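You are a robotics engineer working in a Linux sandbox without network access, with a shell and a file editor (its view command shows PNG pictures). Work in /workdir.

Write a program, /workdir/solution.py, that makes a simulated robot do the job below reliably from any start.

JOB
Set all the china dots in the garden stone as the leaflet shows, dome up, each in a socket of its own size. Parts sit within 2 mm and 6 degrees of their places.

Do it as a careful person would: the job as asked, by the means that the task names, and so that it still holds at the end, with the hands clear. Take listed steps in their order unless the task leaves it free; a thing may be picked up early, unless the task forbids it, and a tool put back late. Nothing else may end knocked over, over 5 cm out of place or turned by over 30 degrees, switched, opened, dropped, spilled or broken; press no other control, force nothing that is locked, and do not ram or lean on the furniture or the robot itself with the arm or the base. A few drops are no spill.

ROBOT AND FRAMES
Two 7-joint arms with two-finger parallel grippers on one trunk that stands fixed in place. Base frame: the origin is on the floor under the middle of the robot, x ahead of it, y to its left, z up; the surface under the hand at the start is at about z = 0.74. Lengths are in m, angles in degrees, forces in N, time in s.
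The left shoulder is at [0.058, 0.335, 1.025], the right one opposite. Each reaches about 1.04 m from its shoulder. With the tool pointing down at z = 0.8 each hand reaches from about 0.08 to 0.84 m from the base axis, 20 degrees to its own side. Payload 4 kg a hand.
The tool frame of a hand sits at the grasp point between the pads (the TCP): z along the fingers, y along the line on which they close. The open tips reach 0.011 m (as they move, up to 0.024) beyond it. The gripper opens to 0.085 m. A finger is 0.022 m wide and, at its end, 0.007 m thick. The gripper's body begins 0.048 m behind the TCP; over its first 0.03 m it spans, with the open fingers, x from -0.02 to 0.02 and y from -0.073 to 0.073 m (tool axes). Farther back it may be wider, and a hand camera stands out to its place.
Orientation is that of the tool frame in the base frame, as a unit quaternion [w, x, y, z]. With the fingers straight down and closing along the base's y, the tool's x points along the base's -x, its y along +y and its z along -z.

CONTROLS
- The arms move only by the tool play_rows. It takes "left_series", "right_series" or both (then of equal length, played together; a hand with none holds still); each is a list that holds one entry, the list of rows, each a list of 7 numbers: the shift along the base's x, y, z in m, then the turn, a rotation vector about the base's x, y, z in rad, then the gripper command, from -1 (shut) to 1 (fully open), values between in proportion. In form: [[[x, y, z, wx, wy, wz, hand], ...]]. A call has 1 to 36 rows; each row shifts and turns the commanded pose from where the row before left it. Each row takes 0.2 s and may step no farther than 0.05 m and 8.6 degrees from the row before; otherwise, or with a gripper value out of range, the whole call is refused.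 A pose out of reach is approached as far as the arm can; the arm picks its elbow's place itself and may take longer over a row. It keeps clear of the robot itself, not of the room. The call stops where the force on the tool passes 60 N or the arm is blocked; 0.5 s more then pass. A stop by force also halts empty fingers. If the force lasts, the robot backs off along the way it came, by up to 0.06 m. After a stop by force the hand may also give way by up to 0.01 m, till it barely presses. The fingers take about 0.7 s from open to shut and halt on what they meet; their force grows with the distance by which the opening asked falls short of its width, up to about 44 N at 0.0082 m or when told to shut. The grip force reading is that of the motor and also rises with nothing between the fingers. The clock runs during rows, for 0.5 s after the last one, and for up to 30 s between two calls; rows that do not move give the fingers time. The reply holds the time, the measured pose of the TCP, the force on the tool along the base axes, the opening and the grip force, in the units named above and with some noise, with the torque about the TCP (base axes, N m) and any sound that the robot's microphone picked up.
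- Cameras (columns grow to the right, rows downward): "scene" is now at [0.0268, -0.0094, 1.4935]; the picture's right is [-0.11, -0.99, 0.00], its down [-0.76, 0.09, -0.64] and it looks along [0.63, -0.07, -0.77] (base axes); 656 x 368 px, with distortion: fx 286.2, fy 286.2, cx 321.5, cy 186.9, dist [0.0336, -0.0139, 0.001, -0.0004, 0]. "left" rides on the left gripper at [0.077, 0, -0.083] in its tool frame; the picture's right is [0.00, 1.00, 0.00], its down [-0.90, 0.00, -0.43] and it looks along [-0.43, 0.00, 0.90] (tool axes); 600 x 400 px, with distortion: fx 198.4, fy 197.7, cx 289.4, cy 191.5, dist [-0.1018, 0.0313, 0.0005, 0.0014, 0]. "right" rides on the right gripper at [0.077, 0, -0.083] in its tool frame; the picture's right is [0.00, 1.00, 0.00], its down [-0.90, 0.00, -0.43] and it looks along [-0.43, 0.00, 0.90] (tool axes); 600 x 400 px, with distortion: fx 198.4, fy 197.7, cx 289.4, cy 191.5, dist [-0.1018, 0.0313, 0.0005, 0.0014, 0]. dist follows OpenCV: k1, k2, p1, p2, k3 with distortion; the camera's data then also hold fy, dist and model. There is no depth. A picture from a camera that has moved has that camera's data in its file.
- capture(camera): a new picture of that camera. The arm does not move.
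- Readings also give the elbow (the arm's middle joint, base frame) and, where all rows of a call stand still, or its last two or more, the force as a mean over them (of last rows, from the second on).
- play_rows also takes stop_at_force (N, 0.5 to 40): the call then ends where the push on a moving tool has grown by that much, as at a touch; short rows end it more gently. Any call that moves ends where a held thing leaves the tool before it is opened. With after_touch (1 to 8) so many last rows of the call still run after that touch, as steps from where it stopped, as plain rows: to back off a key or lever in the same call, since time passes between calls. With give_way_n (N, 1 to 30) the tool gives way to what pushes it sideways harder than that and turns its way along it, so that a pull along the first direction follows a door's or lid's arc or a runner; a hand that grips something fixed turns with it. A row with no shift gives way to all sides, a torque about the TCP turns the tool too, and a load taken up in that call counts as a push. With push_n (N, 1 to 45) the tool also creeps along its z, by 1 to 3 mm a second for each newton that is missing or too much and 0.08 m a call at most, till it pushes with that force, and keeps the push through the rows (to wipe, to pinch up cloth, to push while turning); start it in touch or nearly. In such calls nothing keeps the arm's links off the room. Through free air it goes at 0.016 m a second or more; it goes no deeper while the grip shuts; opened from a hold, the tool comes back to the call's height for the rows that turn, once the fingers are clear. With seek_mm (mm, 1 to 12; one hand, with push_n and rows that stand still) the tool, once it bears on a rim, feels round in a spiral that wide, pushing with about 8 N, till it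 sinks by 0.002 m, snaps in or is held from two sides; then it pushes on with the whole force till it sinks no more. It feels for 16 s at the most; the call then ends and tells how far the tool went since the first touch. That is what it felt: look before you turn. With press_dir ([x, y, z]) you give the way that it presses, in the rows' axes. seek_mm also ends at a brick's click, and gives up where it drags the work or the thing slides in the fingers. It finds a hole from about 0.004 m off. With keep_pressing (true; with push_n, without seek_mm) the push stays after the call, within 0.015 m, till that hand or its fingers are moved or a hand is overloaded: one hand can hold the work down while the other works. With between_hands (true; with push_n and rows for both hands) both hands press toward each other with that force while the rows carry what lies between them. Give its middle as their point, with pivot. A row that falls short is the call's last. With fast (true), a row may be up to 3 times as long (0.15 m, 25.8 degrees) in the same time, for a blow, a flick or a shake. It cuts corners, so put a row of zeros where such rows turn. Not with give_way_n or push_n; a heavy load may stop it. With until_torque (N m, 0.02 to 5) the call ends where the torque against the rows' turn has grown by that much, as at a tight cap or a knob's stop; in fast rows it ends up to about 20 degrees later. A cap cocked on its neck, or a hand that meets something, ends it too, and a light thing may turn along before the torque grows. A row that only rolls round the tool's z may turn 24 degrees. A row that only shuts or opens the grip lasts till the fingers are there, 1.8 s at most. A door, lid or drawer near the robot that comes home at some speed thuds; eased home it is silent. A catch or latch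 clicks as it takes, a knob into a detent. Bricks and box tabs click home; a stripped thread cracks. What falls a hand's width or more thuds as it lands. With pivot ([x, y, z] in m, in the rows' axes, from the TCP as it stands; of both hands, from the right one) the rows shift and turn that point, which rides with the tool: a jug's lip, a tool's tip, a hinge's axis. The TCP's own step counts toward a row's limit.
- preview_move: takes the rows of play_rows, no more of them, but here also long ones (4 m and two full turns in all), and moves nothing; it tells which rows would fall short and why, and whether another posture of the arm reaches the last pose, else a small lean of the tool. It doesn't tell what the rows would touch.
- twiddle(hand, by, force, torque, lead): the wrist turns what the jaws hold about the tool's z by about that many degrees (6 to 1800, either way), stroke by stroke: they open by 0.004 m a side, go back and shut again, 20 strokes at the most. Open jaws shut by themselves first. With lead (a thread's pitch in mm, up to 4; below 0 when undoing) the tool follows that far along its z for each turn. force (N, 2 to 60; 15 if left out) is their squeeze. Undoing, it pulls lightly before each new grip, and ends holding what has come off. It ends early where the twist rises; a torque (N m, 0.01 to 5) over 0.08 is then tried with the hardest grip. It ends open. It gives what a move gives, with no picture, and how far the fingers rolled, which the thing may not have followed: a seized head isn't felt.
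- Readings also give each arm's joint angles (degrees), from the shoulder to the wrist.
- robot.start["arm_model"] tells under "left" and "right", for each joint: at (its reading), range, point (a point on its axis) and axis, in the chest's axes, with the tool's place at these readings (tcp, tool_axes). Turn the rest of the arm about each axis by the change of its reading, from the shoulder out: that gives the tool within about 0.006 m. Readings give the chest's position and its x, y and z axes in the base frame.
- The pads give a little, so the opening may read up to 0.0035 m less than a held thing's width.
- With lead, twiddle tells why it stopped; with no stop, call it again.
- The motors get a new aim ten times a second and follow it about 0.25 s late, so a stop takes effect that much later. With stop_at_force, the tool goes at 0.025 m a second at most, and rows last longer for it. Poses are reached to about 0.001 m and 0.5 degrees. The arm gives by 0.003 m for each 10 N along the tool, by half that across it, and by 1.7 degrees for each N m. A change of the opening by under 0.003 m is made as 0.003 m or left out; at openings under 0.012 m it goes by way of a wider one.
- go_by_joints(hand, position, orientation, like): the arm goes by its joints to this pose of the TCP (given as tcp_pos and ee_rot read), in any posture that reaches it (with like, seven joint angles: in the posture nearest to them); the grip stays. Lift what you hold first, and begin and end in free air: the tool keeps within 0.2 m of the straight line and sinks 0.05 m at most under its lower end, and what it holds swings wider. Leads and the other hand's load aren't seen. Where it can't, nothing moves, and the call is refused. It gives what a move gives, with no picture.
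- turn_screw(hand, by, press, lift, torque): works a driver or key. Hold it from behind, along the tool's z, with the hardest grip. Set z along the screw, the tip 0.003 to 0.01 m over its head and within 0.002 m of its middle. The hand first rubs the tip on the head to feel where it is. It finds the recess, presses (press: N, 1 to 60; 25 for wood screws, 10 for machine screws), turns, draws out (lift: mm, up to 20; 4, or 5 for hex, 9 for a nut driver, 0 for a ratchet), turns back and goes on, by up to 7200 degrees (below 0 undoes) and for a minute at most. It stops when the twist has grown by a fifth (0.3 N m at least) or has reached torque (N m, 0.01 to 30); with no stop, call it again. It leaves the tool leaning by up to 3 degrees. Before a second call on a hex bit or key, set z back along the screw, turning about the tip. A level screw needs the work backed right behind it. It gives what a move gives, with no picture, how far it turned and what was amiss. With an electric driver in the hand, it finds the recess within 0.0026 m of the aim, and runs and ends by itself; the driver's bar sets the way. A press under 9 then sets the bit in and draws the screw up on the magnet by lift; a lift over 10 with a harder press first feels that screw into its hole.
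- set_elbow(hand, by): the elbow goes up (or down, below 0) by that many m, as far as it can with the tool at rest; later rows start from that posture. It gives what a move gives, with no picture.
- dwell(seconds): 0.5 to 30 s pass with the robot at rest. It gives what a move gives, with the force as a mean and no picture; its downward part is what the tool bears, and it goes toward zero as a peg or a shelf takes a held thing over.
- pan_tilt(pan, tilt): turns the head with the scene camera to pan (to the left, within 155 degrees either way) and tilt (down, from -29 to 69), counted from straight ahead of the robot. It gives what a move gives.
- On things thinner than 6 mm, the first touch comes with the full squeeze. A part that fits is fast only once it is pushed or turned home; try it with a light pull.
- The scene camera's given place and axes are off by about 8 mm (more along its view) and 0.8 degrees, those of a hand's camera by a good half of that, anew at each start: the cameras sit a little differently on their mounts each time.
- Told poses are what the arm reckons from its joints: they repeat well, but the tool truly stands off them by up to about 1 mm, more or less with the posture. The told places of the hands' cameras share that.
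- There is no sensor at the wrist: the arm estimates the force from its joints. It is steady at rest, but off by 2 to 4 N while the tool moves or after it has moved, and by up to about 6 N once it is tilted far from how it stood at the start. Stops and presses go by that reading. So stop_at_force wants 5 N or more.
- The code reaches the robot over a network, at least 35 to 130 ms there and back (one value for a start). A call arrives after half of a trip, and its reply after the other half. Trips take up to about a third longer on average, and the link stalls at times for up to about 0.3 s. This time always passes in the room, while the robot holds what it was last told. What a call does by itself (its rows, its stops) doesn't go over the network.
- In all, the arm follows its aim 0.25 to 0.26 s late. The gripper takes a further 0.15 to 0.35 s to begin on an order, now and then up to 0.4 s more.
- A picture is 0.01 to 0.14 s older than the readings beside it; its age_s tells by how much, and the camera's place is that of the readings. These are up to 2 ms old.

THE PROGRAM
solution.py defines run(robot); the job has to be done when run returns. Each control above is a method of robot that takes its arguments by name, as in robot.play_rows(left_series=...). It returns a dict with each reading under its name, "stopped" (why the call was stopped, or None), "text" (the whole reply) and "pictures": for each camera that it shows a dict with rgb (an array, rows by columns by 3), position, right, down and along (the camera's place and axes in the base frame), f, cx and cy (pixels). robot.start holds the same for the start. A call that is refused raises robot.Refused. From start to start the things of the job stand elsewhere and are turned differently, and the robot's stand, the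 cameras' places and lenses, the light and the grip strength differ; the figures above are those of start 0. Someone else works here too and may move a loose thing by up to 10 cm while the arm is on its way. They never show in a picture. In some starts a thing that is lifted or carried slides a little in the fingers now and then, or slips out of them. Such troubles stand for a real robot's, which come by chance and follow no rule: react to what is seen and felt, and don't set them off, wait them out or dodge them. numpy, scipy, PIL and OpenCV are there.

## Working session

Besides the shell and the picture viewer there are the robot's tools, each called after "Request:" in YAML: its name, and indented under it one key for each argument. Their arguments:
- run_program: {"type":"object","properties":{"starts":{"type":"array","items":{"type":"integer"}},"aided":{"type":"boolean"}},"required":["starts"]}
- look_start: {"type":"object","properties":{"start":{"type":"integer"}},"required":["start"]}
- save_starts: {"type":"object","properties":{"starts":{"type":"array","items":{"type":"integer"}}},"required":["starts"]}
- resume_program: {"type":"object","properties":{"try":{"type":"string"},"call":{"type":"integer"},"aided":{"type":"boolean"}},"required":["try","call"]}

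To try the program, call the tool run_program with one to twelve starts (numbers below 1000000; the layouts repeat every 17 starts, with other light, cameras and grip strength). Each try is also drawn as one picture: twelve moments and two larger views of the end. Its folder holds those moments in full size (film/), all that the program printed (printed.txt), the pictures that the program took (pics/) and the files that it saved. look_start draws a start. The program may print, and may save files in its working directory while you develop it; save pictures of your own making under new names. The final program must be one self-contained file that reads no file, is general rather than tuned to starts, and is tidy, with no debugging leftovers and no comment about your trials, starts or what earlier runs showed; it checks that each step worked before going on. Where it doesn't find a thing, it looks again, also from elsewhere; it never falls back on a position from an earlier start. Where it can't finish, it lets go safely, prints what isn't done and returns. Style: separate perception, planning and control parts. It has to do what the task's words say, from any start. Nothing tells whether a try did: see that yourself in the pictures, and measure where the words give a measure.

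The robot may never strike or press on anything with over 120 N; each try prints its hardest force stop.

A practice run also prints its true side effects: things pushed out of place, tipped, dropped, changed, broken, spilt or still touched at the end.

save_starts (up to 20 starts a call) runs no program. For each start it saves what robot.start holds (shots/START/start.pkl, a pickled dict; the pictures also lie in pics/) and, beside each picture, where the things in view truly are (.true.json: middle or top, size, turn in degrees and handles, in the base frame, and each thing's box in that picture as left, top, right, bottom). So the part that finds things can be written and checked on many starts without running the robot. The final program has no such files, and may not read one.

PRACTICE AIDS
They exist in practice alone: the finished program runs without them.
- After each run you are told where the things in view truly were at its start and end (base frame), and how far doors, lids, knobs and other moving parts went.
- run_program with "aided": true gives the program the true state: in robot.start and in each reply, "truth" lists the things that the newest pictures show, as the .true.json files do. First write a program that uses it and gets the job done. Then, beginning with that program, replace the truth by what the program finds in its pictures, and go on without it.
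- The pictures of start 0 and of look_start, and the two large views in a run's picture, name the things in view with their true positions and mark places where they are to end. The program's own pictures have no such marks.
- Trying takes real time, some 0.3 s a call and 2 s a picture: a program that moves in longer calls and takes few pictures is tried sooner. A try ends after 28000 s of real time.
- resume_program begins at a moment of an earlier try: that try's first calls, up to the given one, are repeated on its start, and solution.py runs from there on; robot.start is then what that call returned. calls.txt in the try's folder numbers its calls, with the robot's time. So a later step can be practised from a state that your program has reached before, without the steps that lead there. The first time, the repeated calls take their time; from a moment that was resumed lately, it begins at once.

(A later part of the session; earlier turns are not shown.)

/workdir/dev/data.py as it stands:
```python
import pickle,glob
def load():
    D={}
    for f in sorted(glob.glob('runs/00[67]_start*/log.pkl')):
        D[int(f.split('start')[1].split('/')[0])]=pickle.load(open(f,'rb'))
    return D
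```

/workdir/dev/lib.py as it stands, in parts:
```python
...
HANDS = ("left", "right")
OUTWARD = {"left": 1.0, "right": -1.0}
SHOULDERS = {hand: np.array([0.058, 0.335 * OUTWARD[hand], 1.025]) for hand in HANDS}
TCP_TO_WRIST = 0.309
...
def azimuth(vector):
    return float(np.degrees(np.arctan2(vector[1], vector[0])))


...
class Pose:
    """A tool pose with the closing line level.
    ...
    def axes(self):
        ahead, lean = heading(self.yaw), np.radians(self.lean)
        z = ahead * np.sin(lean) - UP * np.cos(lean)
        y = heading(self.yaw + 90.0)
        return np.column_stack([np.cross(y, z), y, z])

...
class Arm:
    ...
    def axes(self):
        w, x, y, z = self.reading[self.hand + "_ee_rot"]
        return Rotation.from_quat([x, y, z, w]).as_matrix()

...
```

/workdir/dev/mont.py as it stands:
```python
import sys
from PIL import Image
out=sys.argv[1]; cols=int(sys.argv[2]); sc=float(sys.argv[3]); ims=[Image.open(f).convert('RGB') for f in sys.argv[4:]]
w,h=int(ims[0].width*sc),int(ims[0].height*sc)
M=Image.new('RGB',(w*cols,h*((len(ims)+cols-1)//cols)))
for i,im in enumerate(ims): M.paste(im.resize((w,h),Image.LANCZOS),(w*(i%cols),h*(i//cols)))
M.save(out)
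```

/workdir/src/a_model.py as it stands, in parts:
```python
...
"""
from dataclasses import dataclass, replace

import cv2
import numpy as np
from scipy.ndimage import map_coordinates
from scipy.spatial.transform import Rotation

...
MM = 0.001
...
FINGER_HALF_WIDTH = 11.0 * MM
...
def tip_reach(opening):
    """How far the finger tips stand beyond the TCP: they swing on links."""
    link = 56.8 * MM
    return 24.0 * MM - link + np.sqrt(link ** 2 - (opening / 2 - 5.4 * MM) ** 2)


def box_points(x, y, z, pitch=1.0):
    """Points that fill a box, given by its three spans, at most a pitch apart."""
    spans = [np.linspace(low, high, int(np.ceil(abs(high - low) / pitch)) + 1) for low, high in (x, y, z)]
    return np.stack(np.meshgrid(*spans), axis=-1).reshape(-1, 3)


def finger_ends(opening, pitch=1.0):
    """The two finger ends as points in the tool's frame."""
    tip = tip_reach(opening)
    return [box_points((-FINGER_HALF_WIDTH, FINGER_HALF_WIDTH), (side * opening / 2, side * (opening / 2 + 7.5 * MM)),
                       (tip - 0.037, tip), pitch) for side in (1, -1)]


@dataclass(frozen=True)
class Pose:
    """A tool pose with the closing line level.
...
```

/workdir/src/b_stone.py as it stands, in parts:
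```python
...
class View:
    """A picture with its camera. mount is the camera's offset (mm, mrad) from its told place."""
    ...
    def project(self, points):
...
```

View /workdir/start0/pics/000_scene.png

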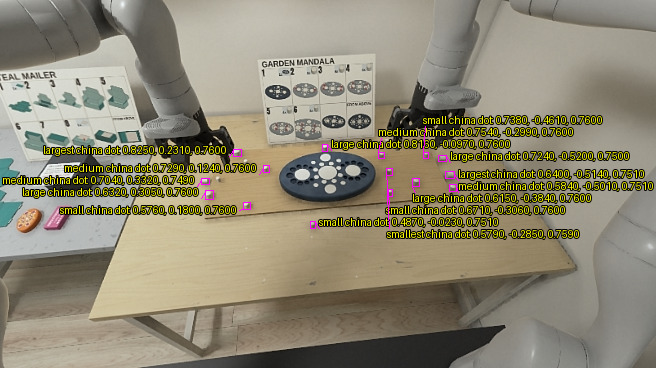

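```bash
cd /workdir && ls runs/005_start0 runs/005_start0/pics | head -60; nproc; free -g; python3 -c "
import pickle
d=pickle.load(open('runs/005_start0/log.pkl','rb'))
print(type(d))
L=d if isinstance(d,list) else d['log']
for i,l in enumerate(L): print(i,{k:(v if k not in('pic',) else None) for k,v in l.items() if k in ('tag','hand')}, list(l.keys()) if i==0 else '')
" | head -50; cat runs/005_start0/printed.txt | head -70
```

```text
runs/005_start0:
calls.txt
film
film.png
log.pkl
pics
printed.txt
solution.py

runs/005_start0/pics:
000_left.json
000_left.png
000_right.json
000_right.png
000_scene.json
000_scene.png
002_right.json
002_right.png
004_right.json
004_right.png
007_right.json
007_right.png
009_right.json
009_right.png
012_right.json
012_right.png
034_right.json
034_right.png
037_right.json
037_right.png
055_right.json
055_right.png
057_right.json
057_right.png
079_right.json
079_right.png
081_right.json
081_right.png
099_right.json
099_right.png
102_right.json
102_right.png
108_right.json
108_right.png
110_right.json
110_right.png
2
               total        used        free      shared  buff/cache   available
Mem:               3           0           3           0           0           3
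Swap:              0           0           0
<class 'list'>
0 {'tag': 'above'} ['stopped', 'text', 'taken', 'pictures', 'tag', 'cam', 'state']
1 {'tag': 'hover'} 
2 {'tag': 'open'} 
3 {'tag': 'shut'} 
4 {'tag': 'lift'} 
5 {'tag': 'pre10'} 
6 {'tag': 'post10'} 
7 {'tag': 'pre12.5'} 
8 {'tag': 'post12.5'} 
9 {'tag': 'pre00'} 
10 {'tag': 'post00'} 
11 {'tag': 'pre02.5'} 
12 {'tag': 'post02.5'} 
13 {'tag': 'rel'} 
14 {'tag': 'done'} 
(array([ 0.6146, -0.3843,  0.782 ]), False, [-0.4, 0.4, -0.1], 0.0381)
(array([ 0.6148, -0.3835,  0.7818]), False, [-0.5, 0.2, -0.1], 0.0203) 44.0
(array([ 0.6148, -0.3835,  0.7818]), False, [-0.4, 0.2, -0.1], 0.0203) 44.1
1 -2.5 pre [-0.8 -2.1  3.1] post [-0.8 -0.9 -8.7] (True, [0.6, 1.2, 1.0], 0.0203)
1 -2 pre [-0.5 -1.7  2.6] post [-0.7 -0.7 -2.8] (True, [-0.2, -0.2, -1.4], 0.0203)
1 -1.5 pre [ 0.  -1.6  3.4] post [-0.6 -0.8 -2.5] (True, [-0.9, 0.6, -0.3], 0.0203)
1 -1 pre [ 0.2 -1.8  2.9] post [-0.2 -0.5 -2.4] (True, [-0.7, 0.0, 0.1], 0.0203)
1 -0.5 pre [-0.6 -0.2  2.7] post [-0.4 -0.4 -2.5] (True, [-0.9, -0.7, 0.6], 0.0203)
1 0 pre [-0.3 -0.2  2.8] post [-0.1 -0.4 -2.5] (True, [-0.7, 1.1, 0.6], 0.0203)
1 0.5 pre [0.2 0.  3.5] post [ 0.1  0.  -2.2] (True, [0.4, -0.3, -0.4], 0.0203)
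1 1 pre [0.1 1.3 2.7] post [-0.2  0.5 -1.7] (True, [0.1, -0.1, 0.2], 0.0203)
1 1.5 pre [0.  2.1 2.8] post [ 0.1  1.9 -0.9] (True, [0.0, -0.5, 0.0], 0.0203)
1 2 pre [0.3 2.9 2.9] post [ 0.3  2.7 -0.5] (True, [-0.7, -1.4, 0.9], 0.0203)
1 2.5 pre [-0.2  1.5  2.8] post [-0.1  0.9 -1.7] (True, [0.8, -0.9, 1.0], 0.0203)
0 -2.5 pre [-2.5 -0.3  2.8] post [-1.4 -0.3 -8.6] (True, [-0.1, -1.0, 2.4], 0.0203)
0 -2 pre [-2.1 -0.3  3.4] post [-1.6 -0.2 -8.4] (True, [0.7, -0.1, 0.9], 0.0203)
0 -1.5 pre [-1.7 -0.2  3.1] post [-1.4  0.1 -8.4] (True, [1.0, 0.0, 0.8], 0.0203)
0 -1 pre [-1.6  0.2  2.8] post [-1.  -0.1 -2.8] (True, [-0.4, 0.1, 0.4], 0.0203)
0 -0.5 pre [-0.9  0.   2.8] post [-0.2  0.3 -2.1] (True, [-0.8, -2.0, -0.1], 0.0203)
0 0 pre [-0.1  0.2  2.7] post [ 0.1 -0.2 -2.1] (True, [-0.6, -1.5, 0.4], 0.0203)
0 0.5 pre [0.8 0.3 3. ] post [ 0.6 -0.2 -1.5] (True, [-1.1, -0.8, -0.1], 0.0203)
0 1 pre [ 0.6 -0.3  2.6] post [ 0.7 -0.1 -1.5] (True, [0.1, -0.3, 0.6], 0.0203)
0 1.5 pre [1.  0.  3.1] post [ 1.7  0.2 -0.9] (True, [-0.4, -1.1, 0.5], 0.0203)
0 2 pre [1.5 0.2 3.1] post [ 1.7  0.3 -0.8] (True, [-2.4, -0.4, -0.7], 0.0203)
0 2.5 pre [ 2.9 -1.   2.7] post [ 2.9 -0.6 -0.8] (True, [-0.4, -0.8, 0.7], 0.0203)
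(array([ 0.6471, -0.2065,  0.8086]), True, [0.8, -0.7, 0.3], 0.0203)
0]
chest position: [-0.0001, -0.0001, 1.0248]
chest axes: [[1.0, 0.0, 0.0], [0.0, 1.0, 0.0], [0.0, 0.0, 1.0]]
head pan, tilt: [-6.5, 50.3]
stopped in row 8 (right hand): the force on the tool changed by as much as was asked; the commanded pose now lies on the row's line, as far along as the tool got
(array([ 0.6473, -0.2064,  0.8087]), False, [1.6, -0.2, 0.0], 0.0272)
```

```bash
cd /workdir && python3 dev/mont.py /tmp/m.png 3 0.75 runs/005_start0/pics/{002,004,007,009,012,034,037,108,110}_right.png
```

```text
(no output)
```

View /tmp/m.png

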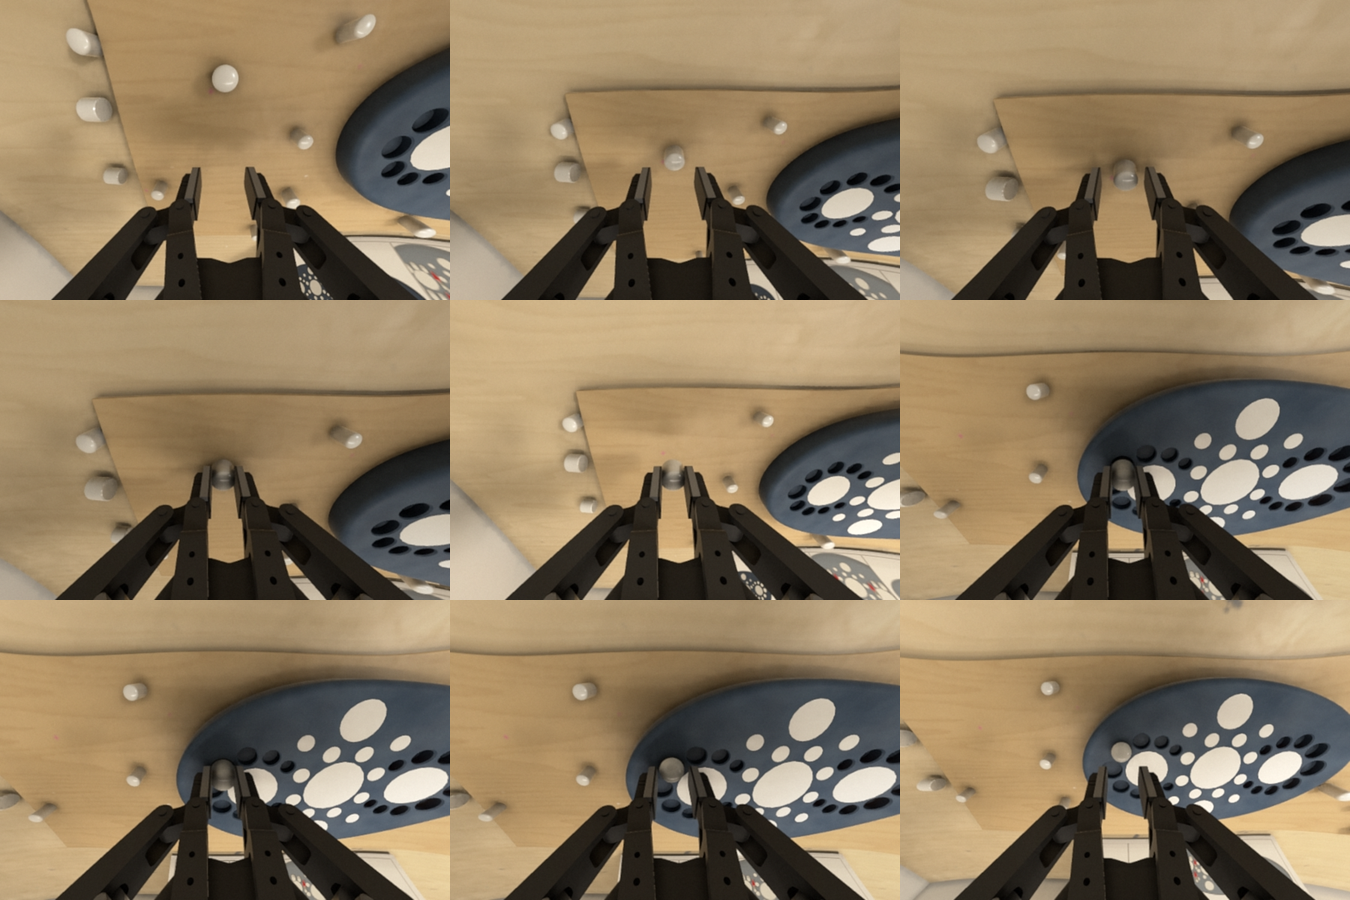

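```bash
cd /workdir && cat > /tmp/q.py <<'E'
import sys; sys.path.insert(0,'dev')
from lib import *; from data import load
import pickle,json,glob
D=load()
st=pickle.load(open('shots/0/start.pkl','rb'))
print(st.keys())
for h in HANDS: print(h,[j['range'] for j in st['arm_model'][h]['joints']] if 'joints' in st['arm_model'][h] else st['arm_model'][h])
for s in (0,4):
  for l in D[s]['log']:
    if l['hand']=='scene': continue
    p,y,le=l['pose']; h=l['hand']; P=Pose(p,y,le); w=p-TCP_TO_WRIST*P.axes[:,2]-SHOULDERS[h]
    if l['tag'] in('B',): print(s,h,l['tag'],'turn',round(OUTWARD[h]*(y-azimuth(w))),'lean',le,'d',round(np.linalg.norm(w),2),l['J'])
for s in range(17):
    st=pickle.load(open(f'shots/{s}/start.pkl','rb'))
    T={}
    for f in glob.glob(f'shots/{s}/pics/*.true.json'):
        j=json.load(open(f)); j=j if isinstance(j,list) else j['things']
        for t in j:
            if 'dot' in t['name']: T[tuple(t['centre'])]=t
    C=np.array(list(T)); d=np.linalg.norm(C[:,None,:2]-C[None,:,:2],axis=-1)+np.eye(len(C))
    print(s,len(C),'min gap',round(d.min(),3),'lying',sum(t['tilt']>45 for t in T.values()),'J7',st['left_joint angles'][6],st['right_joint angles'][6], 'tcp',st['left_tcp_pos'],st['right_tcp_pos'])
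E
python3 /tmp/q.py
```

```text
dict_keys(['stopped', 'text', 'clock', 'left_tcp_pos', 'left_ee_rot', 'left_contact_force', 'left_moment', 'left_opening', 'left_gripper_force', 'left_joint angles', 'left_elbow', 'right_tcp_pos', 'right_ee_rot', 'right_contact_force', 'right_moment', 'right_opening', 'right_gripper_force', 'right_joint angles', 'right_elbow', 'chest position', 'chest axes', 'head pan, tilt', 'pictures', 'arm_model'])
left {'at': [-23.78, 36.63, -69.1, 82.05, 33.85, 84.3, 135.36], 'range': [[-175.0, 175.0], [-126.0, 126.0], [-175.0, 175.0], [2.0, 145.0], [-175.0, 175.0], [-117.0, 117.0], [-175.0, 175.0]], 'point': [[0.06, 0.33, -0.1284], [0.0578, 0.3349, 0.0], [0.1701, 0.3914, 0.1688], [0.2816, 0.438, 0.3412], [0.4257, 0.2882, 0.3239], [0.5005, 0.214, 0.3134], [0.4999, 0.2135, 0.1459]], 'axis': [[0.0, 0.0, -1.0], [-0.4031, 0.9151, 0.0], [0.546, 0.2405, 0.8025], [0.5423, 0.6287, -0.5574], [0.7079, -0.6992, -0.0999], [0.7024, 0.7118, -0.0038], [-0.0031, -0.0023, -1.0]], 'slides': [False, False, False, False, False, False, False], 'tcp': [0.4995, 0.2132, 0.0039], 'tool_axes': [[-1.0, -0.0003, 0.0031], [-0.0003, 1.0, -0.0023], [-0.0031, -0.0023, -1.0]]}
right {'at': [-33.59, 28.77, -68.78, 83.04, 26.66, 86.23, 145.49], 'range': [[-175.0, 175.0], [-126.0, 126.0], [-175.0, 175.0], [2.0, 145.0], [-175.0, 175.0], [-117.0, 117.0], [-175.0, 175.0]], 'point': [[0.06, -0.33, -0.1284], [0.057, -0.3345, 0.0], [0.1378, -0.3958, 0.1844], [0.2191, -0.447, 0.3717], [0.3876, -0.3246, 0.3606], [0.4747, -0.2647, 0.3536], [0.4743, -0.2645, 0.1861]], 'axis': [[0.0, 0.0, 1.0], [0.5533, 0.833, 0.0], [-0.4009, 0.2663, -0.8766], [-0.4804, 0.7536, 0.4487], [-0.8229, -0.5643, 0.0667], [-0.5655, 0.8248, 0.0011], [0.0014, -0.0003, 1.0]], 'slides': [False, False, False, False, False, False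, False], 'tcp': [0.4741, -0.2644, 0.0441], 'tool_axes': [[-1.0, 0.0013, 0.0014], [0.0013, 1.0, 0.0003], [-0.0014, 0.0003, -1.0]]}
0 left B turn 10 lean 0.0 d 0.65 [-17.6, 67.5, -49.9, 55.1, 47.4, 74.6, 147.1]
0 left B turn 11 lean 10.0 d 0.72 [0.1, 75.7, -47.2, 26.3, 49.1, 76.5, 158.3]
0 left B turn 10 lean 0.0 d 0.58 [-21.9, 60.1, -52.1, 75.2, 47.7, 67.1, 138.9]
0 left B turn 10 lean 0.0 d 0.71 [7.0, 74.9, -52.6, 30.4, 50.2, 86.1, 156.8]
0 left B turn 10 lean 0.0 d 0.57 [12.4, 61.3, -56.7, 80.1, 52.9, 66.9, 134.0]
0 right B turn 10 lean 0.0 d 0.62 [-36.6, 61.7, -44.7, 66.2, 42.2, 67.7, 145.4]
0 right B turn 10 lean 0.0 d 0.7 [-26.8, 72.1, -44.1, 36.6, 41.9, 80.8, 156.5]
0 right B turn 10 lean 0.0 d 0.57 [-29.1, 56.5, -46.8, 79.3, 43.1, 62.6, 140.2]
0 right B turn 10 lean 0.0 d 0.56 [-41.0, 56.0, -44.8, 81.0, 42.3, 60.5, 140.6]
0 right B turn 10 lean 0.0 d 0.62 [-17.4, 62.3, -47.6, 64.5, 44.0, 70.3, 144.9]
4 left B turn 10 lean 0.0 d 0.43 [-29.7, 39.4, -30.6, 109.4, 30.7, 39.5, 142.3]
4 left B turn 10 lean 0.0 d 0.67 [-3.8, 63.6, -32.9, 51.2, 30.5, 72.0, 156.0]
4 left B turn 10 lean 0.0 d 0.58 [-6.5, 53.5, -33.8, 76.1, 31.2, 59.6, 148.9]
4 left B turn 10 lean 5.0 d 0.7 [3.3, 69.2, -31.9, 36.8, 32.2, 74.4, 158.6]
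4 left B turn 10 lean 0.0 d 0.37 [-2.7, 35.5, -35.9, 121.4, 36.9, 34.4, 134.6]
4 left B turn 10 lean 0.0 d 0.59 [-18.7, 53.8, -31.6, 74.5, 29.2, 59.7, 150.8]
4 right B turn 10 lean 0.0 d 0.64 [-15.3, 60.9, -34.2, 58.7, 31.8, 68.8, 153.2]
4 right B turn 10 lean 0.0 d 0.63 [-5.2, 59.6, -35.2, 62.5, 32.6, 66.8, 151.6]
4 right B turn 10 lean 0.0 d 0.68 [0.1, 65.6, -34.3, 46.9, 32.2, 74.5, 156.2]
4 right B turn 10 lean 0.0 d 0.71 [-5.5, 71.3, -32.2, 31.3, 30.6, 81.7, 161.6]
4 right B turn 10 lean 0.0 d 0.55 [-13.6, 50.9, -35.8, 83.7, 33.1, 56.5, 145.8]
0 16 min gap 0.057 lying 3 J7 135.4 145.5 tcp [0.4995, 0.2134, 1.0287] [0.4744, -0.2643, 1.0689]
1 16 min gap 0.036 lying 2 J7 151.2 143.7 tcp [0.4212, 0.1849, 1.0682] [0.5225, -0.1475, 1.0038]
2 16 min gap 0.037 lying 0 J7 151.6 146.2 tcp [0.503, 0.2054, 1.0421] [0.4221, -0.1822, 1.0805]
3 16 min gap 0.039 lying 0 J7 149.7 138.8 tcp [0.5066, 0.197, 1.0333] [0.4765, -0.2617, 1.0648]
4 16 min gap 0.048 lying 1 J7 149.0 144.3 tcp [0.4209, 0.1859, 1.0815] [0.519, -0.1602, 1.0413]
5 16 min gap 0.034 lying 2 J7 -149.6 141.9 tcp [0.5059, 0.3694, 1.0317] [0.4448, -0.1168, 1.0773]
6 16 min gap 0.037 lying 1 J7 147.1 144.2 tcp [0.5084, 0.1917, 1.0047] [0.5102, -0.1867, 1.0451]
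7 16 min gap 0.045 lying 0 J7 128.3 143.2 tcp [0.4643, 0.2821, 1.0674] [0.4402, -0.1317, 1.0922]
8 16 min gap 0.064 lying 1 J7 137.8 143.6 tcp [0.4827, 0.2503, 1.0359] [0.4969, -0.2201, 1.0461]
9 16 min gap 0.04 lying 2 J7 151.0 142.3 tcp [0.4634, 0.2834, 1.064] [0.4333, -0.1554, 1.098]
10 16 min gap 0.042 lying 0 J7 148.8 143.9 tcp [0.5085, 0.1913, 1.0431] [0.4868, -0.2425, 1.0151]
11 16 min gap 0.045 lying 2 J7 144.7 144.8 tcp [0.5012, 0.2092, 0.9948] [0.4386, -0.1385, 1.0927]
12 16 min gap 0.062 lying 1 J7 141.4 139.5 tcp [0.4357, 0.1439, 1.077] [0.4822, -0.2508, 1.014]
13 16 min gap 0.056 lying 0 J7 149.7 142.2 tcp [0.4264, 0.1725, 1.0942] [0.4344, -0.152, 1.077]
14 16 min gap 0.05 lying 2 J7 144.3 139.7 tcp [0.5194, 0.1606, 1.0347] [0.4796, -0.2559, 1.05]
15 16 min gap 0.048 lying 1 J7 140.5 142.4 tcp [0.4385, 0.1377, 1.0837] [0.4323, -0.3306, 1.0912]
16 16 min gap 0.051 lying 0 J7 148.7 139.3 tcp [0.4272, 0.1694, 1.0879] [0.4837, -0.2475, 1.0451]
```

```bash
cd /workdir && cp -r src src_v0 && cp dev/lib.py dev/lib_v0.py && python3 - <<'E'
import re
p='src/a_model.py'; s=open(p).read()
old=s[s.index('def finger_ends('):s.index('@dataclass(frozen=True)\nclass Pose')]
new='''def loft(sections, pitch):
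    """Points of a solid through sections (z, half width along x, y from, y to), from its front end back."""
    sections = np.array(sections)
    heights = np.linspace(sections[0, 0], sections[-1, 0], int(np.ceil(np.ptp(sections[:, 0]) / pitch)) + 1)
    half, inner, outer = (np.interp(-heights, -sections[:, 0], column) for column in sections.T[1:])
    return np.vstack([box_points((-w, w), (a, b), (z, z), pitch) for z, w, a, b in zip(heights, half, inner, outer)])


@lru_cache(maxsize=64)
def gripper_solids(opening):
    """The fingers, their links and the palm as convex sets of points in the tool's frame."""
    tip, pad = tip_reach(opening), opening / 2
    finger = loft([(tip, FINGER_HALF_WIDTH, pad, pad + 0.0075), (tip - 0.008, FINGER_HALF_WIDTH, pad, pad + 0.0075),
                   (tip - 0.016, 0.0125, pad, pad + 0.0135), (tip - 0.037, 0.0135, pad, pad + 0.020)], 4 * MM)
    links = loft([(tip - 0.039, 0.0135, pad, pad + 0.022), (tip - 0.048, 0.02, pad, pad + 0.032),
                  (-0.065, 0.02, 0.008, 0.073), (-0.08, 0.02, 0.005, 0.073)], 12 * MM)
    palm = box_points((-0.0375, 0.0375), (-0.043, 0.043), (-0.08, -0.064), 0.016)
    return [solid * [1, side, 1] for solid in (finger, links) for side in (1, -1)] + [palm]


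@lru_cache(maxsize=64)
def hand_points(opening):
    """All of a hand, with its camera and wrist, as points in the tool's frame."""
    camera = box_points((0.05, 0.105), (-0.065, 0.065), (-0.12, -0.07), 0.019)
    wrist = box_points((-0.05, 0.05), (-0.05, 0.05), (-TCP_TO_WRIST - 0.05, -0.11), 0.05)
    return np.vstack([*gripper_solids(opening), camera, wrist])


'''
s=s.replace(old,new).replace('from dataclasses import dataclass, replace\n','from dataclasses import dataclass, field, replace\nfrom functools import lru_cache\n').replace('from scipy.ndimage import map_coordinates\n','')
open(p,'w').write(s)
E
cat > /tmp/q.py <<'E'
import sys; sys.path.insert(0,'dev')
exec(open('src/a_model.py').read()); exec(open('src/b_stone.py').read())
import pickle
from data import load
D=load(); ims=[]
def ov(pic,m,tcp,axes,op):
    v=View(pic,m); im=cv2.resize(np.clip(v.rgb*1.6,0,255).astype(np.uint8),None,fx=2,fy=2)
    for so in gripper_solids(op):
        h=cv2.convexHull(v.project(tcp+so@axes.T).astype(np.float32))[:,0]
        cv2.polylines(im,[np.round(h*2+.5).astype(np.int32)],True,(255,0,0),1)
    return im[380:,200:1000]
d=D[0]
for tag,op in (('cal',.085),('B',.0415)):
    l=[l for l in d['log'] if l['tag']==tag and l['hand']=='right'][0]; ims.append(ov(l['pic'],d['cal']['right'][0],l['tcp'],l['axes'],op))
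L=pickle.load(open('runs/005_start0/log.pkl','rb'))
for i,op in((4,.0206),(5,.0206)):
    l=L[i]; s=l['state']; w,x,y,z=s['right_ee_rot']
    ims.append(ov(l['pictures']['right'],d['cal']['right'][0],np.array(s['right_tcp_pos']),Rotation.from_quat([x,y,z,w]).as_matrix(),op))
cv2.imwrite('/tmp/a.png',np.vstack([np.hstack(ims[:2]),np.hstack(ims[2:])])[...,::-1]); print(len(hand_points(.03)))
E
python3 /tmp/q.py
```

```text
1462
```

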